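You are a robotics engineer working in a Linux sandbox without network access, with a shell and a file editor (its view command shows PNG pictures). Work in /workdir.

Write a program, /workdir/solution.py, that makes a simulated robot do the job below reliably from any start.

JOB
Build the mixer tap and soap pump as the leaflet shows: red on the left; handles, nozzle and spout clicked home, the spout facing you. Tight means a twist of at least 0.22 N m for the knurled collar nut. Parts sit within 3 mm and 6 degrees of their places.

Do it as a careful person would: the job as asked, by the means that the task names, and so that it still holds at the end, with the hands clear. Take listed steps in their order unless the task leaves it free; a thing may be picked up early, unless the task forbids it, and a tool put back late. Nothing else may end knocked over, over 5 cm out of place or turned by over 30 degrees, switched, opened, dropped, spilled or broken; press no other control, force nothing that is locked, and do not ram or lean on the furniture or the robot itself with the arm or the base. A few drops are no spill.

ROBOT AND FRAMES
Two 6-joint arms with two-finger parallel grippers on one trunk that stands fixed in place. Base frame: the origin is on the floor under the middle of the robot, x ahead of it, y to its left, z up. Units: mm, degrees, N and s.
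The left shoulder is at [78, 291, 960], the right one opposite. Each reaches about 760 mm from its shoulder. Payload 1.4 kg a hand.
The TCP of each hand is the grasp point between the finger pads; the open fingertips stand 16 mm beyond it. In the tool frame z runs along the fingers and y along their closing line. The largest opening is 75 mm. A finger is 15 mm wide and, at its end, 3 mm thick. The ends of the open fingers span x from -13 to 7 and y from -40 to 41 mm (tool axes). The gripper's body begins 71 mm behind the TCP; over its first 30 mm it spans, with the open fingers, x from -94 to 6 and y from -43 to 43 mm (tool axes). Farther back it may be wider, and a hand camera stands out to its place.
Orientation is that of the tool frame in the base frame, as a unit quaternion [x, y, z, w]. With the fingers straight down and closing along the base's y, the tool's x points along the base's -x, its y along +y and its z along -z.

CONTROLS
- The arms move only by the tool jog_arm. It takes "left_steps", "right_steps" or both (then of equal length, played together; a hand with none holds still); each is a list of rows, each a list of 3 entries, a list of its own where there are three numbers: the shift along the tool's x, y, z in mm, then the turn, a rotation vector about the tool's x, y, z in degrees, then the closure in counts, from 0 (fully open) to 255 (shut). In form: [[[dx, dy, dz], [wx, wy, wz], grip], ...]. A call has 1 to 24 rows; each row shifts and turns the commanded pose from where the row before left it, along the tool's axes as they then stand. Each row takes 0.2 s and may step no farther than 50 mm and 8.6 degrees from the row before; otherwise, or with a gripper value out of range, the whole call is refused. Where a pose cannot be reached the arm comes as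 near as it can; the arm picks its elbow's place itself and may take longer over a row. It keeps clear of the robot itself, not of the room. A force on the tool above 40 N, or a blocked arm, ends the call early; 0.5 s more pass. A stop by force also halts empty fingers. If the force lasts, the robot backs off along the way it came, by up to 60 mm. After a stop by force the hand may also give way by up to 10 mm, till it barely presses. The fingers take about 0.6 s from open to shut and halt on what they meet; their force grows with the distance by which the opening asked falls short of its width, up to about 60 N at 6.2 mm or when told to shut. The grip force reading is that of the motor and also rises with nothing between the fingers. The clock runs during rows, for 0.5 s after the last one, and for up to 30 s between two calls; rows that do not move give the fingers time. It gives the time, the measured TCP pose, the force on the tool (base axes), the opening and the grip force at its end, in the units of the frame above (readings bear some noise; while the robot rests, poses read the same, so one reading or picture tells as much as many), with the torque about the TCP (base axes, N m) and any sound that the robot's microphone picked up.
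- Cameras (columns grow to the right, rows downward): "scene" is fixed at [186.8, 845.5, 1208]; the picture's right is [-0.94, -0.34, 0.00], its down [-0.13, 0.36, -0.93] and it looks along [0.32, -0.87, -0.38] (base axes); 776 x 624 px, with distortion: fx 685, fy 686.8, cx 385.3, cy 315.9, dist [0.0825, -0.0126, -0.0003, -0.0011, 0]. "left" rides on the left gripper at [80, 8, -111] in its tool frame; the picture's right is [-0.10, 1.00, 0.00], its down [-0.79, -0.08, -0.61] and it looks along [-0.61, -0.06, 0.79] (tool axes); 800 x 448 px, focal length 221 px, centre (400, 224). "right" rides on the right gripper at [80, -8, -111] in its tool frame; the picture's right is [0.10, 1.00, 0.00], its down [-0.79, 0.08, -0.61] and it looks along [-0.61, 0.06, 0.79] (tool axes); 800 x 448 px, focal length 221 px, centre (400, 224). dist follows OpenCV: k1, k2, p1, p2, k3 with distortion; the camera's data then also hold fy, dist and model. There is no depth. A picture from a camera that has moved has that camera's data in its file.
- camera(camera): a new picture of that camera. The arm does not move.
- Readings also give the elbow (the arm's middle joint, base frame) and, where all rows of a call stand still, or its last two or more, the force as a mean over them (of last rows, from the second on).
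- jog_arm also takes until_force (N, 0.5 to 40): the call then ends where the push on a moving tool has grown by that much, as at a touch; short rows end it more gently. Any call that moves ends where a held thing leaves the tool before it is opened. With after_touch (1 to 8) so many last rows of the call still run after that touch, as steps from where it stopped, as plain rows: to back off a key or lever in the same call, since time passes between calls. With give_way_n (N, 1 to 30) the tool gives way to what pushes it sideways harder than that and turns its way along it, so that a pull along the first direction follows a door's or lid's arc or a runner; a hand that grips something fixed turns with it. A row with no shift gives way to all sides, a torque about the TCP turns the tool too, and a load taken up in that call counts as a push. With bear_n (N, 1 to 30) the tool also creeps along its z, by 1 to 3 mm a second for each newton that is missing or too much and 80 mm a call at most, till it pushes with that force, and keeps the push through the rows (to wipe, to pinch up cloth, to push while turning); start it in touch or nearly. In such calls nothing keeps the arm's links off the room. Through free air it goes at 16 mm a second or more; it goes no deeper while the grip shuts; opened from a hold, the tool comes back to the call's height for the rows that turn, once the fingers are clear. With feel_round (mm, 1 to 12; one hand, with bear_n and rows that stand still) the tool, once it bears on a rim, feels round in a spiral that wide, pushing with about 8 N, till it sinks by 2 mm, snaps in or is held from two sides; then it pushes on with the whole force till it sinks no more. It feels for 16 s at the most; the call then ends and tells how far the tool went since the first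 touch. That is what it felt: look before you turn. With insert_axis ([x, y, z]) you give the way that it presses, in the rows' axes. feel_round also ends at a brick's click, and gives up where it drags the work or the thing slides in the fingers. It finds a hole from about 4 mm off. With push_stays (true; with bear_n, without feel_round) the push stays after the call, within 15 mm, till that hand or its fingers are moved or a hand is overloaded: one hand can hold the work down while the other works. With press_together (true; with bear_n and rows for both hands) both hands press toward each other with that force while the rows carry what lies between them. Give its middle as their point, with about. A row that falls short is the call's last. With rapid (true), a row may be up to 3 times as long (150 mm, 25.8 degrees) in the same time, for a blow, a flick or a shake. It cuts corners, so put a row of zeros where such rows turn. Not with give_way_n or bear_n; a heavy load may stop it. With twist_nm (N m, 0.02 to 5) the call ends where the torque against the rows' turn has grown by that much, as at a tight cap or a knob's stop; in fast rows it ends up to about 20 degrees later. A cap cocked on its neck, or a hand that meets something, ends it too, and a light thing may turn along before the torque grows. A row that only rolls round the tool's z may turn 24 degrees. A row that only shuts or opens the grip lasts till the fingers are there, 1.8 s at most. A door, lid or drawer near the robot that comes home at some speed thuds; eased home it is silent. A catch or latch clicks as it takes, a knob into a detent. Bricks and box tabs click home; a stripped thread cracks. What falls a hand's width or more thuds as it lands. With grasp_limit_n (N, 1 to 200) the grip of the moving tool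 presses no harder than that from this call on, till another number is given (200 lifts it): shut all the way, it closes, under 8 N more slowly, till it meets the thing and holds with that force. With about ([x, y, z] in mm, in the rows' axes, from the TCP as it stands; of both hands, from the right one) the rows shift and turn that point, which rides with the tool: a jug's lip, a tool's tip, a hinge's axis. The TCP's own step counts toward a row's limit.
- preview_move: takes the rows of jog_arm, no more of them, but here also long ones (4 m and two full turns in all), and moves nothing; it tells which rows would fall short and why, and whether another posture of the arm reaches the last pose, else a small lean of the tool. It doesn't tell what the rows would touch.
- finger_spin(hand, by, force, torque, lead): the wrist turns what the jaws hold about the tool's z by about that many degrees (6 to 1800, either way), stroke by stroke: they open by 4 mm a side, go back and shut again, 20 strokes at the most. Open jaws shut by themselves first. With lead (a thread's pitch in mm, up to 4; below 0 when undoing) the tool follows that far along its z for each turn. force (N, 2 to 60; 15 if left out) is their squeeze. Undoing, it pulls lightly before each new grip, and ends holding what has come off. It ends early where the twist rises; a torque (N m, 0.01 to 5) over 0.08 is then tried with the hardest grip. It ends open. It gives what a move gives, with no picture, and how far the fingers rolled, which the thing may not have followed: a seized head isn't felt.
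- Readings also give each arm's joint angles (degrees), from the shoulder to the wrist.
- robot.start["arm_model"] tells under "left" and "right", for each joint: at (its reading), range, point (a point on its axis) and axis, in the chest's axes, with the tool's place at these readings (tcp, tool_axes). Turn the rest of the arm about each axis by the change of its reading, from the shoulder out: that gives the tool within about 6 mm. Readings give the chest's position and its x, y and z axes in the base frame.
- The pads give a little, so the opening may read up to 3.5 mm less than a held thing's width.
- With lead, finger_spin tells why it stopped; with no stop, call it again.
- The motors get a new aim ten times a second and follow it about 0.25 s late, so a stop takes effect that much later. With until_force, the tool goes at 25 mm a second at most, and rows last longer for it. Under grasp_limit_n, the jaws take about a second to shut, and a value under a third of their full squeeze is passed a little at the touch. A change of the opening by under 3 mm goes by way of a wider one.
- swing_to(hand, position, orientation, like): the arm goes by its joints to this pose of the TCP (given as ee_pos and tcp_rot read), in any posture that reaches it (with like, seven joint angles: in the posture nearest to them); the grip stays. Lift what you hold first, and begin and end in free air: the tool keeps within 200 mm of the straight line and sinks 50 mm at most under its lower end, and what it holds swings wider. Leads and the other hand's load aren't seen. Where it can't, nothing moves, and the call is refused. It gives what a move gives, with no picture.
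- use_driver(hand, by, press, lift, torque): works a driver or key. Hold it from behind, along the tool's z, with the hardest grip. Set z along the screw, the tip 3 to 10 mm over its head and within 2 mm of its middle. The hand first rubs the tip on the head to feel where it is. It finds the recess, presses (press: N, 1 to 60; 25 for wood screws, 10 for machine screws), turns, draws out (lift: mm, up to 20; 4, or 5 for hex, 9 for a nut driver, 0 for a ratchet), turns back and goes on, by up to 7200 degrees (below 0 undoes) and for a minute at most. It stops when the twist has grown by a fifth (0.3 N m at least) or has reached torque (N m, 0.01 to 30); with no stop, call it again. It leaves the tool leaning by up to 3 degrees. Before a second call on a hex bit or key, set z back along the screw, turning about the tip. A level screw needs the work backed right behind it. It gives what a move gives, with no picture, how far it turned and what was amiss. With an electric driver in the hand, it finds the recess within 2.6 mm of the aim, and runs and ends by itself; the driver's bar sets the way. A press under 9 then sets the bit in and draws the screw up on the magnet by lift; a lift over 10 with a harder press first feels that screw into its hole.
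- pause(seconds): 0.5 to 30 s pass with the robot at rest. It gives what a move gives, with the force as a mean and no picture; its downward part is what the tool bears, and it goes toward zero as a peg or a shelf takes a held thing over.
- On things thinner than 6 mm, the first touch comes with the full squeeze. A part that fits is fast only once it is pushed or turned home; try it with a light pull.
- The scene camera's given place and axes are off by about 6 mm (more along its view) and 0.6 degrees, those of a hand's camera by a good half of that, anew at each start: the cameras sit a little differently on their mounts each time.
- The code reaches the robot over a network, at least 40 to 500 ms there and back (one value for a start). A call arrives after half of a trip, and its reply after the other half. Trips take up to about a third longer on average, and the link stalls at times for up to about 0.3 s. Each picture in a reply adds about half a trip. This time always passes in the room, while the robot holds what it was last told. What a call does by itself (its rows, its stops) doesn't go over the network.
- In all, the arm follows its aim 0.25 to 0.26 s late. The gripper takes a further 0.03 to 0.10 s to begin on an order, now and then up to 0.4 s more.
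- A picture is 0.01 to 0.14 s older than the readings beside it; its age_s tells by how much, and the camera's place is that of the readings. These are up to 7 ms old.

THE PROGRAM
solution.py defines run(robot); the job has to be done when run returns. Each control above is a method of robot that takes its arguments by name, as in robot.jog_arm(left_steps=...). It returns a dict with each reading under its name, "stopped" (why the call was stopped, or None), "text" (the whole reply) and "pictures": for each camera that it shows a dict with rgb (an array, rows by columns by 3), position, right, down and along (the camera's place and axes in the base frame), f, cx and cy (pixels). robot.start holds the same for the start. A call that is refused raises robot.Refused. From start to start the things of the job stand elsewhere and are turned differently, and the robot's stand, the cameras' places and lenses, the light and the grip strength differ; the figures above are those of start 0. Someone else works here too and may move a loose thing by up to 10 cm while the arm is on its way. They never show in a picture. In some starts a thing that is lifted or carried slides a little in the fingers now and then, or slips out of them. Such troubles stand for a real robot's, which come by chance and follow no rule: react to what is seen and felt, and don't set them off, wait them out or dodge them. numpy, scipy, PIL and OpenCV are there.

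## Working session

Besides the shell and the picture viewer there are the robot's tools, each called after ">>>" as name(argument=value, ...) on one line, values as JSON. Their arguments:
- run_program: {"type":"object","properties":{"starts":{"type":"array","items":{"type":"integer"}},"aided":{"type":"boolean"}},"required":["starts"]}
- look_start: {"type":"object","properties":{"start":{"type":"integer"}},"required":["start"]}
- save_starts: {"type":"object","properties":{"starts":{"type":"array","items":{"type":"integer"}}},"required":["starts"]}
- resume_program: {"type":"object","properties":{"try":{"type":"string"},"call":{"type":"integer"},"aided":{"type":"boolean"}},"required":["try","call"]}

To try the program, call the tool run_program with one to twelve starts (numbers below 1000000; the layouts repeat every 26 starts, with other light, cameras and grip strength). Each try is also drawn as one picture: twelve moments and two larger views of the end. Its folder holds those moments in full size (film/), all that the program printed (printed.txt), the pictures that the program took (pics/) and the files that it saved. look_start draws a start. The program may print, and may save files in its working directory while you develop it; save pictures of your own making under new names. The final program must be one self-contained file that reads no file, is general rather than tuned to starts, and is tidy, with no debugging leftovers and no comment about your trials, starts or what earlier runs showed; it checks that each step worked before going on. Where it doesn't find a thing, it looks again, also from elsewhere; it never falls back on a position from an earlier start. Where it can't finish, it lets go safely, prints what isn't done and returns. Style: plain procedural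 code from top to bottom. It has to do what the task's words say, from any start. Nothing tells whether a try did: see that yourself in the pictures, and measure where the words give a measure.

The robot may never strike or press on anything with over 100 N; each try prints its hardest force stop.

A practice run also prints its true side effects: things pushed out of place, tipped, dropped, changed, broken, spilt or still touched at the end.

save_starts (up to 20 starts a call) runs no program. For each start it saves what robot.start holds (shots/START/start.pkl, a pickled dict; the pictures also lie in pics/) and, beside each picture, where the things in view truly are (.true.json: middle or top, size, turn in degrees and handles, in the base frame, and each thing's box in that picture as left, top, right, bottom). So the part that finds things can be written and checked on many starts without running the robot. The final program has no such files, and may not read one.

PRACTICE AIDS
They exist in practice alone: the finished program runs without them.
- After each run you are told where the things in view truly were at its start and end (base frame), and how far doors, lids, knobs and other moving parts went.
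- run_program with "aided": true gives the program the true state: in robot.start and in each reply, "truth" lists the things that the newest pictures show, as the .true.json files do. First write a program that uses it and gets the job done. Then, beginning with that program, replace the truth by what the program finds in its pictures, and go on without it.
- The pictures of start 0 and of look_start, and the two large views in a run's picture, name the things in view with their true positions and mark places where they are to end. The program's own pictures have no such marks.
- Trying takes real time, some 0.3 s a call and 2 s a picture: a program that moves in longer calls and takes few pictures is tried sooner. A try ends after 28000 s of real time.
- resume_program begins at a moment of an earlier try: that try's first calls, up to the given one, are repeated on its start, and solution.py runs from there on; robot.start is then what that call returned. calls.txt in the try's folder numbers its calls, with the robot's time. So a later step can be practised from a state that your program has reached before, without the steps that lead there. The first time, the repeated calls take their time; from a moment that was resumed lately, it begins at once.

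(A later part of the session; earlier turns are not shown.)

View /workdir/runs/029_start63/film.png

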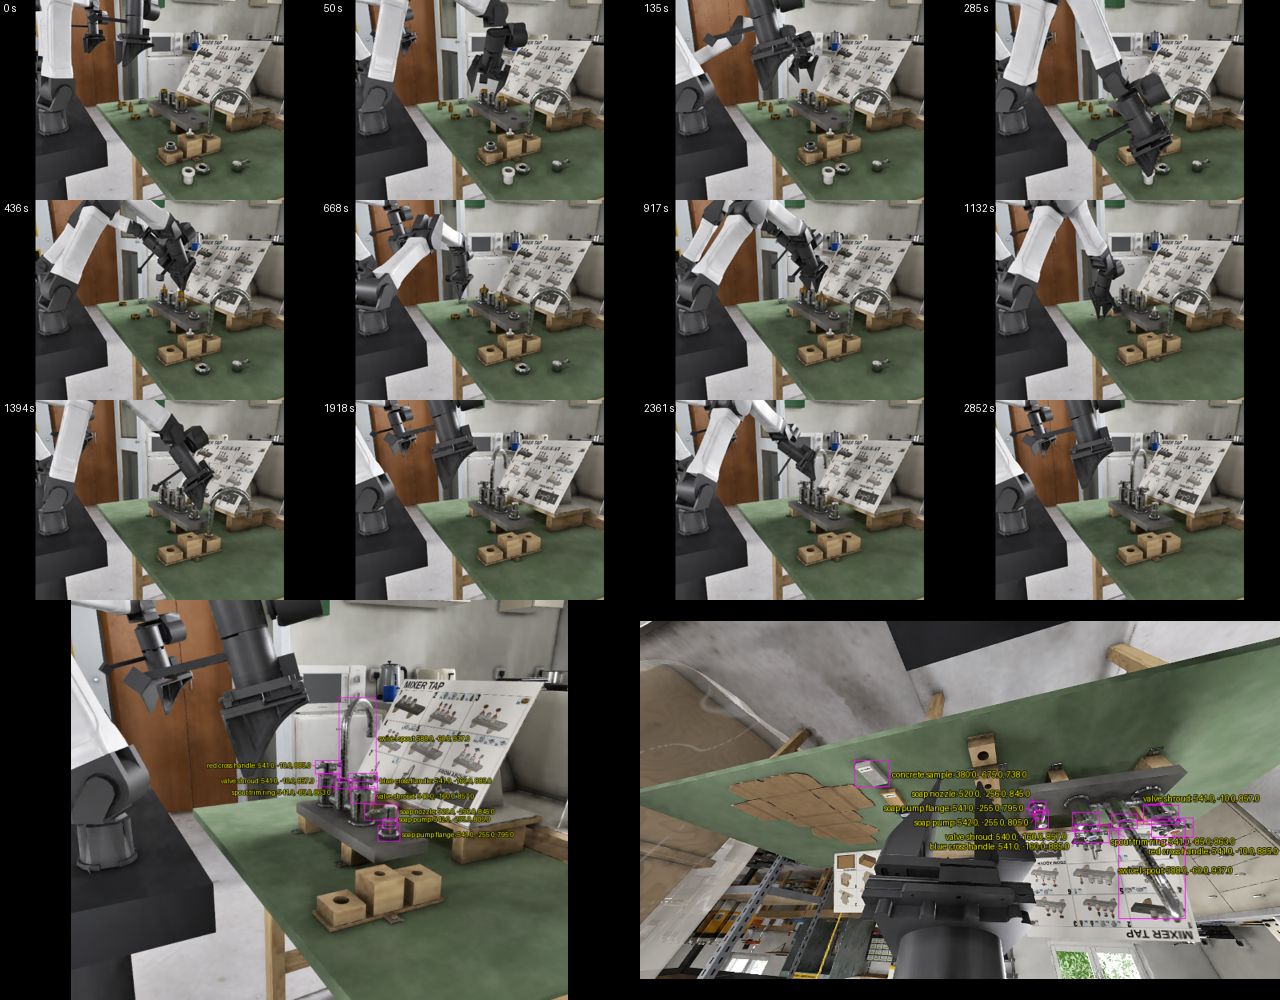

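```bash
cd /workdir/dev; sed -n 42,104p /workdir/runs/029_start63/log.txt | cut -c1-260
```

```text
  810 r 1433.8 [ -0.6  -1.6 182. ] h30 t40.6 lag [ 2.6 -1.8 -1.2] F [-0.53, -0.11, -2.04] M [-0.04, 0.06, 0.01] w 17.2 58.4   
  811 r 1435.4 [ -0.2  -2.1 178.2] h30 t40.8 lag [ 2.8 -2.4 -0.9] F [1.14, 0.25, -1.3] M [-0.04, 0.06, -0.02] w 17.2 59.3   
  812 r 1437.4 [ -0.5  -2.1 172.5] h30 t40.6 lag [ 2.7 -2.2 -1.3] F [-0.27, -0.31, -2.28] M [-0.01, 0.07, -0.02] w 17.2 59.0   
  813 r 1439.2 [ -0.8  -1.5 167.6] h30 t40.8 lag [ 1.9 -1.6 -2. ] F [0.52, -0.16, -1.71] M [-0.07, 0.08, 0.04] w 17.2 59.0   
  814 r 1441.2 [ -0.2  -1.6 161.9] h30 t40.8 lag [ 1.4 -2.  -1.9] F [0.14, -0.07, -1.07] M [-0.05, 0.1, 0.01] w 17.2 58.7   
  815 r 1443.2 [ -0.4  -1.8 155.5] h30 t40.8 lag [ 1.9 -2.  -1.8] F [-0.3, -0.1, -1.88] M [-0.06, 0.1, 0.01] w 17.2 58.5   
  816 r 1445.2 [ -0.6  -1.7 148.9] h30 t40.8 lag [ 2.4 -1.9 -1.5] F [0.02, 0.23, -1.33] M [-0.04, 0.09, 0.02] w 17.2 58.8   
  817 r 1447.2 [ -0.5  -2.  144. ] h30 t40.8 lag [ 1.6 -2.2 -2.3] F [-0.17, 0.31, -1.46] M [-0.04, 0.11, -0.03] w 17.2 58.6   
  818 r 1449.2 [ -0.8  -2.1 138.2] h30 t40.7 lag [ 1.8 -2.1 -2.6] F [-0.39, -0.45, -0.1] M [-0.02, 0.12, -0.01] w 17.2 59.0   
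  819 r 1450.4 [ -0.5  -2.5 137.7] h30 t40.8 lag [ 0.6 -2.7 -3.6] F [-1.3, -0.53, 3.43] M [-0.14, 0.3, -0.01] w 17.2 58.9   
  820 r 1451.5 [ -1.3  -2.5 136.2] h30 t40.7 lag [ 1.1 -2.3 -4.1] F [-4.32, -1.16, 3.78] M [-0.06, -0.19, -0.09] w 17.2 59.0   heard: snap
   BASE 29.7 ['snap']
  821 r 1452.5 [ -1.3  -2.6 136.5] h30 t40.7 lag [ 1.8 -2.3 -3.4] F [-6.0, -1.6, 0.4] M [-0.04, -0.57, -0.12] w 17.2 59.1   
  822 r 1453.9 [  2.6  -1.  139.4] h29 t41.6 lag [-3.2 -2.9 -2.8] F [-1.62, -0.59, 0.05] M [0.0, 0.07, 0.01] w 30.7 0.0   
  823 r 1455.9 [-15.4 -11.7 167.9] h29 t42.4 lag [-5.9 -3.  -0.6] F [1.41, 1.1, 0.26] M [0.0, -0.02, -0.03] w 30.7 0.0   
   tap right [-0.37  0.17 -0.06  0.44 -2.85 -0.56] 0.47
   tap left [-0.37 -0.26  0.08 -0.39 -3.17 -0.21] 0.43
   seen spout 3 [0.45 0.47 0.46 0.48 0.5  0.51 0.5  0.46 0.42 0.4  0.38 0.36 0.36 0.35 0.34]
MARK spout_in 825 MB 148 cpu 18 threads 1 1 09:59
   travel [-309.84  452.82  208.44] (22, array([44., 44.]), np.float64(44.0), np.float64(214.0))
  826 l 1461.0 [-307.3  451.9  208.2] h22 t15.3 lag [-2.  -1.8  0.7] F [-0.7, -0.1, -0.9] M [0.0, -0.04, -0.02] w 0.0 40.1   
   travel [ -6.52  36.59 269.89] (10, array([ 7., 26.]), np.float64(7.0), np.float64(270.0))
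  827 r 1463.4 [ -7.4  36.1 270.4] h-2 t45.0 lag [ 0.1 -0.5 -1. ] F [-1.5, -1.2, -1.5] M [0.01, 0.0, 0.0] w 30.7 0.0   
  828 r 1464.6 [ -7.6  35.7 270.8] h-2 t45.3 lag [-0.1 -0.9 -1.5] F [-0.72, -0.35, -0.54] M [0.01, -0.04, -0.01] w 75.0 0.0   
   travel [-316.18 -304.44  197.12] (25, array([30., 44.]), np.float64(30.0), np.float64(270.0))
  830 r 1468.8 [-315.3 -306.2  197.9] h-20 t15.0 lag [-1.6 -1.4 -0.2] F [0.2, 0.6, -0.7] M [-0.02, -0.02, 0.02] w 75.0 0.0   
   travel [-45.32  73.33 297.28] (25, array([44., 44.]), np.float64(44.0), np.float64(297.0))
  831 l 1472.7 [-43.6  75.1 299. ] h-33 t45.3 lag [-1.5  2.5 -0.8] F [-1.7, 1.6, -0.6] M [-0.01, -0.01, 0.0] w 0.0 40.2   
  832 l 1474.2 [-43.2  74.1 298.7] h-33 t45.4 lag [-1.9  1.9  0. ] F [-0.19, 0.12, -0.34] M [-0.03, -0.01, -0.01] w 74.8 0.1   
   tap right [ 0.52 -0.1  -0.19 -1.19 -1.24  0.12] 0.62
   tap left [-0.28 -0.06 -0.07  0.52 -4.71 -1.37] 0.41
STRAIGHTEN 2 0.84 151.49999999999997 thought 146.93358094819672
MARK straighten0 833 MB 152 cpu 30 threads 1 1 10:00
PLAN swivel right 114 tilt 55 headings [-22, -268]
   travel [-309.84  452.82  208.44] (25, array([44., 44.]), np.float64(44.0), np.float64(297.0))
  834 l 1488.4 [-306.8  453.3  207.3] h22 t15.4 lag [-2.6 -0.6  1.9] F [1.4, 0.5, -0.5] M [0.02, -0.03, 0.03] w 74.8 0.1   
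   travel [-25.87  10.19 257.57] (23, array([44., 32.]), np.float64(31.0), np.float64(258.0))
  835 r 1492.1 [-27.9  10.  257.1] h-21 t44.9 lag [ 1.5 -0.9 -1.1] F [0.7, 0.7, 0.6] M [0.01, 0.0, 0.0] w 44.1 0.0   
  836 r 1493.1 [-28.   10.  256.9] h-21 t44.9 lag [ 1.7 -0.9 -1.1] F [0.48, 0.26, 0.03] M [0.0, 0.01, -0.01] w 44.1 0.0   
   locate spout [-0.    7.07 -0.76] 0.57
   travel [-47.78  20.79 168.85] (8, array([33., 39.]), np.float64(28.0), np.float64(258.0))
  838 r 1495.4 [-49.4  21.5 167.7] h-21 t54.7 lag [ 1.9  0.1 -0.9] F [1.9, 2.6, 0.7] M [-0.01, 0.03, 0.04] w 44.1 0.1   
  839 r 1497.6 [-29.2  12.8 154.1] h-21 t54.9 lag [ 0.5 -0.5 -2.5] F [-0.02, 0.28, 0.59] M [-0.02, 0.0, 0.01] w 44.1 0.1   
   locate spout [-0.    2.04 -4.31] 0.39
  841 r 1499.8 [ -1.1  -0.8 132.9] h-22 t55.2 lag [ 0.5 -1.3 -1.5] F [-1.27, -0.86, -0.18] M [-0.02, -0.03, -0.04] w 44.1 0.0   
  842 r 1503.3 [ -1.8  -1.9 133.4] h-21 t55.4 lag [ 0.3 -2.6 -1.9] F [-1.24, 1.16, 0.72] M [-0.39, -0.46, 0.09] w 18.2 6.5 {'grasp_limit_n': 7}  
  843 r 1504.3 [ -1.8  -2.  133.1] h-20 t55.4 lag [ 0.5 -2.7 -1.8] F [-1.68, 2.68, 2.27] M [-0.49, -0.18, 0.07] w 17.8 21.5 {'grasp_limit_n': 25}  
  844 r 1505.3 [ -1.9  -1.8 133.3] h-20 t55.4 lag [ 0.5 -2.6 -1.9] F [-2.56, 1.18, 0.8] M [-0.67, -0.69, 0.18] w 17.6 59.5 {'grasp_limit_n': 200}  
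  845 r 1509.1 [  0.4  -6.3 134.4] h-268 t56.5 lag [-3.2  1.3  1.4] F [-0.91, 0.59, 0.54] M [0.54, 0.05, -0.21] w 17.3 59.4   
  846 r 1510.5 [  0.   -7.7 133.3] h-268 t55.7 lag [-1.5  1.8  0.9] F [-1.84, 0.03, -0.64] M [0.02, 0.01, 0.0] w 31.4 0.0   
  847 r 1512.5 [  1.6 -39.9 152.3] h-268 t55.1 lag [0.5 1.4 1.1] F [-1.19, 0.17, -0.2] M [-0.02, 0.02, -0.01] w 31.4 0.0   
   travel [-78.99  12.02 270.93] (15, array([17., 30.]), np.float64(17.0), np.float64(271.0))
  848 r 1516.4 [-80.2  11.3 269.8] h30 t44.8 lag [ 1.8 -0.  -0.3] F [0.8, 0.9, 1.4] M [-0.04, 0.02, -0.03] w 31.4 0.0   
  849 r 1518.1 [-80.4  11.6 270.7] h29 t45.0 lag [ 1.1  0.3 -0.9] F [-0.16, -0.33, -0.05] M [-0.01, 0.01, -0.04] w 75.0 0.0   
   travel [-316.18 -304.44  197.12] (22, array([32., 44.]), np.float64(32.0), np.float64(271.0))
  851 r 1521.7 [-315.7 -306.7  195.7] h-20 t15.2 lag [-0.7 -2.   1.7] F [0.9, -0.1, 0.7] M [-0.01, -0.05, -0.04] w 75.0 0.1   
   travel [-63.95  75.15 272.57] (24, array([44., 37.]), np.float64(37.0), np.float64(273.0))
  852 l 1525.3 [-60.2  75.6 274.6] h-65 t45.2 lag [-2.1  3.7 -0.5] F [-1.5, 0.6, -1.9] M [-0.02, -0.02, 0.01] w 74.8 0.1   
  853 l 1526.3 [-59.9  76.  274.6] h-65 t45.1 lag [-1.9  4.1 -0.7] F [-0.57, 0.27, -0.09] M [-0.01, 0.0, 0.01] w 74.8 0.1   
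   tap right [-0.49 -0.13 -0.11 -0.42 -2.84 -3.14] 0.45
   tap left [-0.08  0.35  0.27 -1.96 -2.43 -1.75] 0.44
STRAIGHTEN 2 0.81 153.00000000000003 thought 39.261832416851306
MARK straighten1 854 MB 159 cpu 41 threads 1 1 10:01
```

```bash
cd /workdir/dev; grep -nE "STRAIGHTEN|swivel|SWIVEL" /workdir/runs/02[0-8]_start*/log.txt | cut -c1-200 | head -50; ls /workdir/runs | tail -50 | tr '\n' ' '
```

```text
/workdir/runs/021_start10/log.txt:279:      TRUTH swivel spout [ 27.  48. 183.] tilt 1 yaw 151.0 [ 73. 292.]
/workdir/runs/021_start10/log.txt:293:      TRUTH swivel spout [ 28.  48. 142.] tilt 1 yaw 151.0 [ 33. 250.]
/workdir/runs/021_start10/log.txt:297:      TRUTH swivel spout [ 28.  48. 142.] tilt 1 yaw 151.0 [ 33. 250.]
/workdir/runs/021_start10/log.txt:301:      TRUTH swivel spout [ 28.  48. 142.] tilt 1 yaw 151.0 [ 33. 250.]
/workdir/runs/021_start10/log.txt:305:      TRUTH swivel spout [ 28.  48. 142.] tilt 1 yaw 151.0 [ 33. 250.]
/workdir/runs/021_start10/log.txt:309:      TRUTH swivel spout [ 28.  48. 142.] tilt 1 yaw 151.0 [ 33. 250.]
/workdir/runs/021_start10/log.txt:313:      TRUTH swivel spout [ 28.  48. 142.] tilt 1 yaw 151.0 [ 33. 250.]
/workdir/runs/021_start10/log.txt:317:      TRUTH swivel spout [ 28.  48. 142.] tilt 1 yaw 151.0 [ 33. 250.]
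/workdir/runs/021_start10/log.txt:321:      TRUTH swivel spout [ 28.  48. 142.] tilt 1 yaw 151.0 [ 33. 250.]
/workdir/runs/021_start10/log.txt:325:      TRUTH swivel spout [ 28.  48. 142.] tilt 1 yaw 151.0 [ 33. 250.]
/workdir/runs/021_start10/log.txt:329:      TRUTH swivel spout [ 28.  48. 142.] tilt 1 yaw 151.0 [ 33. 250.]
/workdir/runs/021_start10/log.txt:333:      TRUTH swivel spout [ 28.  48. 142.] tilt 1 yaw 151.0 [ 33. 250.]
/workdir/runs/021_start10/log.txt:338:      TRUTH swivel spout [ 28.  48. 142.] tilt 1 yaw 151.0 [ 33. 250.]
/workdir/runs/021_start10/log.txt:344:      TRUTH swivel spout [ 28.  48. 142.] tilt 1 yaw 151.0 [ 33. 250.]
/workdir/runs/021_start10/log.txt:350:   swivel -130.0 50.0 15 16
/workdir/runs/021_start10/log.txt:356:      TRUTH swivel spout [ 27.  47. 142.] tilt 0 yaw 151.0 [ 34. 250.]
/workdir/runs/021_start10/log.txt:358:      TRUTH swivel spout [ -8.  55. 141.] tilt 4 yaw -179.0 [ 31. 251.]
/workdir/runs/021_start10/log.txt:360:      TRUTH swivel spout [-54.   9. 142.] tilt 4 yaw -107.0 [ 33. 251.]
/workdir/runs/021_start10/log.txt:364:      TRUTH swivel spout [-64.  14. 137.] tilt 7 yaw -103.0 [ 22. 252.]
/workdir/runs/021_start13/log.txt:278:      TRUTH swivel spout [ 28.  48. 186.] tilt 1 yaw 150.0 [ 77. 295.]
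/workdir/runs/021_start13/log.txt:292:      TRUTH swivel spout [ 28.  48. 142.] tilt 1 yaw 150.0 [ 33. 250.]
/workdir/runs/021_start13/log.txt:296:      TRUTH swivel spout [ 28.  47. 142.] tilt 0 yaw 150.0 [ 33. 250.]
/workdir/runs/021_start13/log.txt:300:      TRUTH swivel spout [ 27.  47. 142.] tilt 0 yaw 150.0 [ 34. 250.]
/workdir/runs/021_start13/log.txt:304:      TRUTH swivel spout [ 27.  47. 142.] tilt 0 yaw 150.0 [ 34. 250.]
/workdir/runs/021_start13/log.txt:308:      TRUTH swivel spout [ 27.  47. 142.] tilt 0 yaw 150.0 [ 34. 250.]
/workdir/runs/021_start13/log.txt:312:      TRUTH swivel spout [ 27.  47. 142.] tilt 0 yaw 150.0 [ 34. 250.]
/workdir/runs/021_start13/log.txt:316:      TRUTH swivel spout [ 27.  47. 142.] tilt 0 yaw 150.0 [ 34. 250.]
/workdir/runs/021_start13/log.txt:320:      TRUTH swivel spout [ 27.  47. 142.] tilt 0 yaw 150.0 [ 34. 250.]
/workdir/runs/021_start13/log.txt:324:      TRUTH swivel spout [ 27.  47. 142.] tilt 0 yaw 150.0 [ 34. 250.]
/workdir/runs/021_start13/log.txt:328:      TRUTH swivel spout [ 27.  47. 142.] tilt 0 yaw 150.0 [ 34. 250.]
/workdir/runs/021_start13/log.txt:332:      TRUTH swivel spout [ 27.  47. 142.] tilt 0 yaw 150.0 [ 34. 250.]
/workdir/runs/021_start13/log.txt:337:      TRUTH swivel spout [ 27.  47. 142.] tilt 0 yaw 150.0 [ 34. 250.]
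/workdir/runs/021_start13/log.txt:343:      TRUTH swivel spout [ 27.  47. 142.] tilt 0 yaw 150.0 [ 34. 250.]
/workdir/runs/021_start13/log.txt:349:   swivel -130.0 45.0 15 16
/workdir/runs/021_start13/log.txt:355:      TRUTH swivel spout [ 27.  47. 142.] tilt 0 yaw 150.0 [ 34. 250.]
/workdir/runs/021_start13/log.txt:357:      TRUTH swivel spout [ 27.  47. 142.] tilt 0 yaw 150.0 [ 34. 250.]
/workdir/runs/023_start10/log.txt:164:      TRUTH swivel spout [  19. -328.   47.] tilt 2 yaw 50.0 [-64. 158.]
/workdir/runs/023_start10/log.txt:166:      TRUTH swivel spout [  -6. -238.   50.] tilt 1 yaw 161.0 [-60. 159.]
/workdir/runs/023_start10/log.txt:180:      TRUTH swivel spout [  23. -273.  104.] tilt 2 yaw 114.0 [ -5. 213.]
/workdir/runs/023_start10/log.txt:194:      TRUTH swivel spout [-39.  18. 198.] tilt 1 yaw -135.0 [ 88. 307.]
/workdir/runs/023_start10/log.txt:202:      TRUTH swivel spout [-40.  23. 194.] tilt 4 yaw -134.0 [ 83. 305.]
/workdir/runs/023_start10/log.txt:210:      TRUTH swivel spout [-42.  25. 191.] tilt 7 yaw -132.0 [ 78. 303.]
/workdir/runs/023_start10/log.txt:218:      TRUTH swivel spout [-43.  30. 191.] tilt 3 yaw -131.0 [ 81. 301.]
/workdir/runs/023_start10/log.txt:226:      TRUTH swivel spout [-44.  32. 188.] tilt 1 yaw -130.0 [ 79. 298.]
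/workdir/runs/023_start10/log.txt:234:      TRUTH swivel spout [-44.  33. 187.] tilt 1 yaw -129.0 [ 78. 296.]
/workdir/runs/023_start10/log.txt:243:      TRUTH swivel spout [-44.  36. 184.] tilt 2 yaw -126.0 [ 74. 293.]
/workdir/runs/023_start10/log.txt:247:      TRUTH swivel spout [-44.  36. 184.] tilt 2 yaw -126.0 [ 74. 293.]
/workdir/runs/023_start10/log.txt:251:      TRUTH swivel spout [-44.  36. 184.] tilt 2 yaw -126.0 [ 74. 293.]
/workdir/runs/023_start10/log.txt:255:      TRUTH swivel spout [-44.  36. 184.] tilt 3 yaw -125.0 [ 74. 293.]
/workdir/runs/023_start10/log.txt:259:      TRUTH swivel spout [-43.  36. 184.] tilt 3 yaw -125.0 [ 74. 293.]
021_start6 021_start7 021_start8 022_start10 022_start2 022_start4 022_start6 022_start7 023_start10 023_start7 024_start0 024_start1 024_start17 024_start2 024_start20 024_start21 024_start24 024_start3 024_start5 024_start8 025_start0 025_start1 025_start11 025_start14 025_start2 025_start3 025_start7 025_start8 026_start8 027_start26 027_start27 027_start28 027_start29 027_start31 027_start33 027_start34 027_start37 027_start38 027_start43 028_start54 028_start56 028_start58 028_start61 028_start62 028_start63 028_start65 028_start67 028_start68 028_start70 029_start63 
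```

```bash
cd /workdir/dev; grep -nE "STRAIGHTEN|heard: .*pop" /workdir/runs/02[0-8]_start*/log.txt | cut -c1-230 | head -30; echo; sed -n 345,368p /workdir/runs/021_start10/log.txt | cut -c1-220; echo; for d in /workdir/runs/027_start* /workdir/runs/028_start*; do awk '/^STEP spout$/{f=1} f&&/heard: snap/{print FILENAME; print p2; print p; print} {p2=p; p=$0}' $d/log.txt | cut -c1-150; done
```

```text
/workdir/runs/021_start10/log.txt:357:  230 l 427.2 [-25.8 117.5 171.8] h-29 t50.4 lag [-1.6  4.1 -2.5] F [1.63, 0.91, 0.37] M [0.05, -0.05, 0.05] w 21.7 6.9   heard: pop
/workdir/runs/026_start8/log.txt:525:  1050 l 2381.0 [ 55.5 167.9  66.1] h-75 t44.8 lag [-0.6 -0.3 -0.7] F [2.12, -0.1, -0.1] M [0.0, -0.01, -0.01] w 74.8 0.1   heard: pop
/workdir/runs/027_start26/log.txt:1234:STRAIGHTEN 2 0.0
/workdir/runs/027_start33/log.txt:1220:STRAIGHTEN 2 -2.5
/workdir/runs/028_start56/log.txt:1506:STRAIGHTEN 2 0.0

MARK spout_in 222
   travel [-299.77  349.86  217.26] height -100 29.1 [ 45.6 239.6]
  223 l 410.8 [-296.7  346.6  203.5] h21 t17.4 lag [ 1.7 -4.7 13.8] F [0.4, -1.2, 0.4] M [0.03, 0.01, 0.03] w 0.3 34.7   
   travel [-295.95 -387.64  210.95] height -100 17.9 [ 34.4 248.8]
  224 r 414.4 [-296.3 -385.4  208.9] h-22 t16.3 lag [1.6 1.9 1.5] F [-0.6, -0.2, -0.7] M [-0.01, -0.03, 0.0] w 40.3 0.1   
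   swivel -130.0 50.0 15 16
   travel [ 38.66 141.95 168.9 ] height -100 14.5 [223.5  31. ]
  225 l 418.7 [ 38.2 141.  171.2] h-70 t50.3 lag [-2.2 -0.7 -1. ] F [-2.6, 0.12, -0.47] M [0.02, 0.0, 0.02] w 55.3 0.1   
   tap left [-0.09  0.29  0.16 -0.07 -1.78 -1.13] 0.5
  227 l 421.3 [ 51.6 103.6 171.9] h-71 t50.4 lag [-2.6 -0.9 -1.6] F [-2.29, 0.57, -0.54] M [0.01, -0.01, 0.0] w 55.3 0.1   
  229 l 425.1 [ 49.6 104.4 170.2] h-71 t49.8 lag [-0.3 -2.6 -1.7] F [-1.29, 0.18, 0.12] M [0.04, -0.4, -0.07] w 21.8 9.5 {'grasp_limit_n': 10}  
      TRUTH swivel spout [ 27.  47. 142.] tilt 0 yaw 151.0 [ 34. 250.]
  230 l 427.2 [-25.8 117.5 171.8] h-29 t50.4 lag [-1.6  4.1 -2.5] F [1.63, 0.91, 0.37] M [0.05, -0.05, 0.05] w 21.7 6.9   heard: pop
      TRUTH swivel spout [ -8.  55. 141.] tilt 4 yaw -179.0 [ 31. 251.]
  231 l 430.2 [-121.5   12.7  172.8] h41 t49.6 lag [-2.   5.8 -3.6] F [-0.87, 1.43, -0.91] M [0.04, 0.04, 0.07] w 21.7 7.1   
      TRUTH swivel spout [-54.   9. 142.] tilt 4 yaw -107.0 [ 33. 251.]
  232 l 431.5 [-119.3   10.4  173.5] h42 t49.5 lag [-2.7  2.8 -4. ] F [-0.71, 1.82, -0.67] M [0.01, 0.0, 0.01] w 54.7 0.1   
  233 l 433.1 [-139.6   -8.9  172. ] h41 t49.6 lag [-8.9  2.3  6.4] F [0.6, -3.1, 0.3] M [0.0, 0.05, 0.01] w 54.7 0.0   left hand out of reach, approached as far as the arm can: row 4 (row 4: joint 4 at its end (1 is at 
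   tap left [-0.19  0.01 -0.18 -0.41 -1.32 -0.25] 0.56
      TRUTH swivel spout [-64.  14. 137.] tilt 7 yaw -103.0 [ 22. 252.]

/workdir/runs/027_start26/log.txt
  843 r 1799.0 [ -1.   -5.4 132.5] h84 t65.3 lag [-3.6 -4.2 -2.6] F [-0.32, -1.34, 1.99] M [-0.12, 0.08, -0.01] w 17.3 59.8   
  844 r 1800.9 [ -1.2  -5.1 132. ] h84 t65.8 lag [-5.5 -4.  -3.1] F [-2.98, -2.31, 2.64] M [-0.22, 0.05, -0.02] w 17.3 59.6   
  845 r 1802.8 [ -2.3  -5.1 130.9] h85 t65.8 lag [-6.8 -2.9 -3.8] F [-5.39, -3.1, 4.35] M [-0.25, -0.38, -0.28] w 17.3 59.6   heard: snap
/workdir/runs/027_start27/log.txt
  797 r 1436.8 [  3.7  -4.5 138.6] h-265 t61.5 lag [-1.  -5.4 -2.2] F [-2.27, -0.99, -2.19] M [-0.05, -0.02, 0.0] w 17.4 53.0   
  798 r 1438.4 [  3.4  -4.2 137.4] h-265 t61.7 lag [-2.3 -5.1 -2.5] F [-2.41, -1.26, -2.06] M [-0.03, -0.06, 0.01] w 17.4 53.0   
  799 r 1440.0 [  2.3  -4.  135.4] h-265 t62.0 lag [-2.8 -4.  -2.5] F [-3.78, -2.61, 0.97] M [-0.14, -0.6, -0.3] w 17.4 53.5   heard: snap
/workdir/runs/027_start29/log.txt
  843 r 1726.2 [ -0.9  -2.8 134.8] h88 t65.7 lag [-4.  -4.7 -4. ] F [-2.48, -1.36, 0.52] M [-0.1, -0.01, 0.0] w 17.2 55.5   
  844 r 1728.1 [ -1.7  -2.3 134.4] h89 t66.2 lag [-6.2 -3.8 -4.5] F [0.71, -1.2, 3.05] M [-0.15, 0.01, 0.03] w 17.2 55.1   
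  845 r 1730.0 [ -2.7  -1.6 133. ] h89 t66.3 lag [-7.4 -2.8 -4.3] F [-5.85, -2.95, 2.44] M [-0.17, -0.45, -0.21] w 17.2 54.9   heard: snap
/workdir/runs/027_start31/log.txt
  746 r 1482.6 [ -0.7  -3.3 135.1] h89 t66.2 lag [-5.5 -3.5 -3.3] F [0.17, -1.18, 1.79] M [-0.13, 0.01, 0.01] w 17.1 59.6   
  747 r 1484.3 [ -0.8  -2.9 134.2] h89 t66.4 lag [-7.1 -3.4 -3.6] F [-0.72, -1.92, 2.57] M [-0.18, 0.02, -0.01] w 17.1 60.0   
  748 r 1486.0 [ -1.3  -2.2 133.3] h89 t66.7 lag [-8.8 -2.7 -3.7] F [-1.49, -1.26, 3.88] M [-0.22, -0.17, -0.15] w 17.1 60.4   heard: snap
/workdir/runs/027_start33/log.txt
  824 r 1498.3 [ -0.9  -3.7 134.2] h87 t65.4 lag [-5.  -3.6 -4.5] F [-0.82, -1.26, 1.21] M [-0.13, 0.01, -0.02] w 17.4 51.0   
  825 r 1500.0 [ -1.6  -3.1 133.8] h87 t66.0 lag [-7.  -2.9 -4.8] F [-1.65, -1.74, 2.74] M [-0.14, 0.07, 0.0] w 17.4 51.1   
  826 r 1501.6 [ -3.3  -2.5 132.4] h88 t66.3 lag [-8.3 -1.3 -4.7] F [-5.4, -3.53, 3.04] M [-0.22, -0.55, -0.24] w 17.7 50.6   heard: snap
/workdir/runs/027_start34/log.txt
  867 r 1754.0 [ -1.   -5.5 135.4] h86 t65.8 lag [-5.6 -2.8 -4.7] F [-0.03, -0.73, 0.95] M [-0.1, 0.01, -0.04] w 17.7 56.2   
  868 r 1755.7 [ -1.4  -4.8 135. ] h86 t66.2 lag [-7.8 -2.3 -5. ] F [-0.14, -1.6, 2.91] M [-0.17, 0.06, 0.0] w 17.7 56.0   
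  869 r 1757.3 [ -3.2  -4.  133.5] h87 t66.4 lag [-8.9 -0.4 -4.7] F [-4.91, -3.1, 2.8] M [-0.17, -0.5, -0.23] w 17.7 56.6   heard: snap
/workdir/runs/027_start38/log.txt
  823 r 1430.8 [ -0.4  -9.9 136.4] h80 t66.2 lag [-6.4 -4.3 -4.5] F [-1.85, -0.7, 1.12] M [-0.12, 0.07, 0.02] w 17.4 50.1   
  824 r 1432.4 [ -0.8  -9.2 136. ] h81 t66.6 lag [-8.6 -3.8 -4.8] F [-1.61, -1.54, 2.81] M [-0.16, 0.1, 0.03] w 17.4 50.6   
  825 r 1433.9 [ -1.7  -8.7 134.7] h81 t66.9 lag [-9.9 -2.8 -5. ] F [-5.11, -1.89, 3.97] M [-0.4, -0.37, -0.23] w 17.4 50.5   heard: snap
/workdir/runs/027_start43/log.txt
  854 r 1653.9 [ -1.1  -4.2 135.1] h88 t66.2 lag [-8.2 -3.9 -4.1] F [-2.47, -1.91, 1.8] M [-0.16, 0.03, -0.01] w 17.3 52.3   
  855 r 1655.7 [ -1.2  -4.2 134.6] h88 t66.4 lag [-10.   -3.8  -4.9] F [-0.52, -2.21, 3.9] M [-0.22, 0.08, 0.0] w 17.3 52.2   
  856 r 1657.4 [ -2.2  -3.2 133.3] h88 t66.7 lag [-11.4  -2.6  -4.5] F [-3.33, -2.41, 3.93] M [-0.17, -0.21, -0.17] w 17.3 51.7   heard: snap
/workdir/runs/028_start54/log.txt
  948 r 1946.0 [ -2.1  -8.1 139.7] h82 t67.1 lag [-5.4 -3.7 -3.1] F [-1.12, -1.54, 1.66] M [-0.09, 0.01, -0.02] w 17.2 52.6   
  949 r 1947.4 [ -2.5  -7.7 139.2] h82 t67.4 lag [-6.6 -3.3 -3.3] F [-1.44, -2.26, 2.8] M [-0.15, 0.07, -0.03] w 17.2 51.9   
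  950 r 1948.7 [ -2.2  -7.6 138.4] h82 t67.4 lag [-7.  -3.5 -3.3] F [-1.03, -0.95, 2.21] M [-0.35, 0.03, -0.06] w 17.2 51.5   heard: snap
/workdir/runs/028_start56/log.txt
  979 r 1799.8 [-11.4 -14.5 136.3] h73 t62.3 lag [-10.2  -3.8  -2.2] F [-1.13, -0.48, 2.69] M [-0.02, -0.01, 0.03] w 16.3 56.5   
  980 r 1801.5 [-11.2 -13.5 135.7] h73 t62.7 lag [-12.3  -3.8  -2.1] F [-1.54, -0.74, 2.96] M [-0.01, 0.02, -0.01] w 16.3 55.7   
  981 r 1803.2 [-12.3 -12.3 134.2] h74 t63.2 lag [-13.7  -2.5  -1.8] F [-2.75, -3.2, 6.04] M [0.03, -0.06, -0.05] w 16.3 55.7   heard: snap
/workdir/runs/028_start58/log.txt
  764 r 1620.2 [ -1.3  -6.4 136.6] h84 t65.4 lag [-3.8 -3.4 -2.4] F [0.01, -1.36, 1.66] M [-0.18, 0.03, -0.02] w 17.7 51.0   
  765 r 1621.7 [ -1.2  -6.4 136.2] h84 t65.5 lag [-5.  -3.5 -2.9] F [-1.11, -1.64, 2.34] M [-0.18, 0.07, -0.01] w 17.7 50.8   
  766 r 1623.1 [ -2.2  -6.2 135. ] h84 t65.6 lag [-5.2 -2.5 -2.9] F [-3.55, -2.75, 3.24] M [-0.33, -0.54, -0.27] w 17.8 50.8   heard: snap
/workdir/runs/028_start65/log.txt
  795 r 1590.2 [  0.4   1.6 134.2] h-269 t66.9 lag [-9.6 -5.4 -5.9] F [-0.34, -1.07, 1.89] M [-0.13, 0.01, -0.01] w 17.2 51.5   
  796 r 1591.5 [  0.4   1.7 134.1] h-269 t67.0 lag [-10.5  -5.4  -6.2] F [-1.03, -1.27, 2.29] M [-0.16, 0.04, -0.05] w 17.2 51.8   
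  797 r 1593.2 [ -0.7   2.6 132.9] h-269 t67.3 lag [-12.1  -4.3  -5.8] F [-3.17, -3.78, 3.31] M [-0.08, -0.33, -0.11] w 17.2 51.1   heard: snap
/workdir/runs/028_start68/log.txt
  731 r 1309.7 [ -4.   -8.  133.3] h83 t66.0 lag [-2.3  0.3 -2.9] F [-1.31, -1.12, 2.48] M [-0.14, 0.0, 0.01] w 17.0 54.4   
  732 r 1310.9 [ -4.4  -7.6 133. ] h83 t66.3 lag [-3.5  0.7 -2.9] F [-1.15, -2.1, 3.19] M [-0.16, 0.03, 0.01] w 17.0 54.4   
  733 r 1312.5 [ -5.3  -7.2 131.6] h83 t66.4 lag [-4.6  1.5 -3.2] F [-5.1, -2.35, 3.98] M [-0.34, -0.39, -0.25] w 17.1 54.7   heard: snap
/workdir/runs/028_start70/log.txt
  801 r 1539.2 [  2.5  -3.2 137.5] h-265 t63.2 lag [-2.6 -5.3 -4.3] F [-1.95, -0.35, -1.31] M [-0.01, -0.04, 0.02] w 17.1 59.8   
  802 r 1540.9 [  2.3  -2.8 136.9] h-265 t63.3 lag [-4.6 -5.2 -4.8] F [0.02, -1.04, 1.05] M [-0.15, 0.0, -0.03] w 17.1 60.6   
  803 r 1542.6 [  0.3  -1.7 135.9] h-264 t63.8 lag [-6.5 -3.2 -4.2] F [-2.51, -2.3, 2.65] M [-0.19, -0.55, -0.26] w 17.1 60.3   heard: snap
```

```bash
cd /workdir/dev; cat src/a_geometry.py | sed -n 60,154p; grep -n "def sight_tap" -A22 src/*.py | cut -d- -f3- | head -40; diff src_028/h_grips.py src/h_grips.py | head -90
```

```text
def nudge(six):
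    """The pose of three turns and three shifts."""
    return pose(six[..., 3:6], turn(six[..., :3]))


def gap(A, B):
    """The three turns and three shifts that lead from A to B, in A's axes."""
    D = inv(A) @ B
    return np.r_[turn_of(D), D[:3, 3]]


def shifted(T, by):
    return pose(by) @ T


def swung(T, point, angle):
    """T turned about the upright line through a point."""
    return pose(point, turn(Z * angle)) @ pose(-np.asarray(point, float)) @ T


def aim(heading, tilt):
    """Tool axes with a level closing line and the fingers tilted from straight down toward a heading."""
    return spin(Z, heading) @ spin(-Y, tilt) @ DOWN


def heading_of(v):
    return np.degrees(np.arctan2(v[..., 1], v[..., 0]))


def wrap(angle, period=360):
    return (angle + period / 2) % period - period / 2


def grid(*axes):
    return np.stack(np.meshgrid(*axes, indexing='ij'), -1).reshape(-1, len(axes)).astype(float)


# ---------------------------------------------------------------- the arms' geometry

SIDE = {'left': 1, 'right': -1}
OTHER = {'left': 'right', 'right': 'left'}
UPPER_ARM, FOREARM, WRIST, TOOL = 264.0, np.array([245.0, 0, 60]), 74.0, np.array([44.0, 0, 166.3])
STATE = {}


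def forward(joints):
    """The tool's pose, seen from the arm's foot, for yaw, three pitches, side bend and roll."""
    A = turn(Z * joints[0])
    place = A @ [20, 0, 0]
    for pitch, link in ((joints[1], Z * UPPER_ARM), (joints[2] - 90, FOREARM), (joints[3] - 90, -Z * WRIST)):
        A = A @ turn(Y * pitch)
        place = place + A @ link
    A = A @ turn(X * joints[4]) @ turn(Z * joints[5])
    return pose(place - A @ TOOL, A @ DOWN)


def inverse(T):
    """The joint angles for tool poses seen from the arm's foot; the elbow is straight where it is too far."""
    wrist = T[..., :3, 3] + T[..., :3, :3] @ (TOOL * [-1, 0, -1])
    yaw = heading_of(wrist)
    A = spin(-Z, yaw) @ T[..., :3, :3] @ DOWN
    pitch, roll = np.arctan2(A[..., 0, 2], A[..., 2, 2]), np.arctan2(A[..., 1, 0], A[..., 1, 1])
    bend = -np.arcsin(np.clip(A[..., 1, 2], -1, 1))
    x = np.hypot(wrist[..., 0], wrist[..., 1]) + WRIST * np.sin(pitch) - 20
    z = wrist[..., 2] + WRIST * np.cos(pitch)
    a, b = UPPER_ARM, np.linalg.norm(FOREARM)
    elbow = np.arccos(np.clip((x * x + z * z - a * a - b * b) / (2 * a * b), -1, 1))
    shoulder = np.arctan2(x, z) - np.arctan2(b * np.sin(elbow), a + b * np.cos(elbow))
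    elbow = elbow + np.arctan2(FOREARM[2], FOREARM[0])
    return np.degrees(np.stack([np.radians(yaw), shoulder, elbow, pitch - shoulder - elbow + np.pi, bend, roll], -1))


def true_pose(hand, joints, errors=None):
    """Where the tool really is in the tap's frame at these joint readings."""
    arm = STATE[hand]
    errors = arm['errors'] if errors is None else errors
    return arm['foot'] @ nudge(errors[6:12]) @ forward(joints + errors[:6]) @ nudge(errors[12:])


def joints_for(hand, T):
    arm = STATE[hand]
    errors = arm['errors']
    return inverse(inv(arm['foot'] @ nudge(errors[6:12])) @ T @ inv(nudge(errors[12:]))) - errors[:6]


def reachable(hand, T, elbow=30):
    q = joints_for(hand, T)
    bent = q[..., 2] - max(0, -STATE[hand]['errors'][2]) > elbow
    return bent & (q[..., 2] < 155) & np.all(np.abs(q[..., 3:]) < [85, 80, 113], -1)


def outward(hand, place):
    """The heading from the arm's foot to a place."""
    return heading_of(np.asarray(place)[..., :2] - STATE[hand]['foot'][:2, 3])
src/e_calibrate.py:41:def sight_tap(view, cover=shape(), rough=False):
    """Corrects a view's camera pose by the tap's outline and keeps it as a sighting. Tells if that worked."""
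    tap, span = assembly(), np.arange(-6, 6.1)
    if rough:
        motions = motions_in(view['camera'], grid(*[1.15 * span] * 3, [0], [0], [0]))
        T = motions[np.argmax(sweep(view, tap, motions, 2, 8))]
        T, _, information = refine([view], tap, T, view['camera'], [6] * 3 + [20] * 3, (10, 7, 5, 3, 2, 2), cover, 3.0)
    else:
        motions = motions_in(view['camera'], grid([0], [0], [0], *[1.5 * span] * 3))
        T = motions[np.argmax(sweep(view, tap, motions, 1.5, 4, cover))]
        T, _, information = refine([view], tap, T, view['camera'], [1.5] * 3 + [6] * 3, (5, 3, 2, 2), cover, 3.0, np.eye(4))
    score = match(dict(view, camera=inv(T) @ view['camera']), tap, cover)
    say('   tap', view['hand'], gap(view['camera'], inv(T) @ view['camera']), round(score, 2))  #D
    if score < 0.35:
        return False
    view['camera'] = inv(T) @ view['camera']
    doubt = 4 * np.linalg.inv(information) + np.diag(PLAY ** 2)
    STATE[view['hand']]['sightings'].append((view['joints'], view['camera'], np.linalg.inv(np.linalg.cholesky(doubt))))
    return True


def fit_errors(hand):
    """Fits the errors of the arm's readings to all its sightings of the tap."""
46,47c46
<                 balls, radii = hand_balls(hand, wide(h), rough)
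<                 points = apply_each(poses[value > -np.inf], balls)
---
>                 points, radii = hand_at(hand, poses[value > -np.inf], wide(h), rough=rough)
97,98d95
<     if part['in_hole'] and part['kind'] == 'spout':
<         yield [[(T, T) for T in part['pose'] @ pose(axes=spin(Z, np.arange(-150, 151, 10)))]]
108,111c105
<     """Whether the part is clear of other things at a pose, or all the way round to it if it stays in its hole."""
<     if np.linalg.norm(T[:3, 3] - part['pose'][:3, 3]) < 1 and part['in_hole']:
<         points = np.vstack([cloud for way in between(part['pose'], T, 9, 10) for cloud in clouds_at(part, way)])
<         return distances(points[points[:, 2] > 20], things(part)).min() > 14
---
>     """Whether the part is clear of other things and of the table's edge at a pose."""
140a135
>     The spout swivels in its seat, so it may go in pointing any way.
142c137,140
<     ends = {hand: ease_at_seat(hand, part, goal, lift) for hand in SIDE}
---
>     turns = ANY if part['kind'] == 'spout' else ANY[:1]
>     tables = {hand: np.array([ease_at_seat(hand, part, swung(goal, goal[:3, 3], by), lift) - abs(wrap(by)) / 25
>                               for by in turns]) for hand in SIDE}
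>     ends = {hand: tables[hand].max(0) for hand in SIDE}
146c144
<         value, *step = best_grip(part, starts, ends, goal)
---
>         value, hand, grip, place = best_grip(part, starts, ends, goal)
148c146
<             return *step, True
---
>             return hand, grip, swung(place, goal[:3, 3], turns[tables[hand][(..., *grip)].argmax()]), True
```

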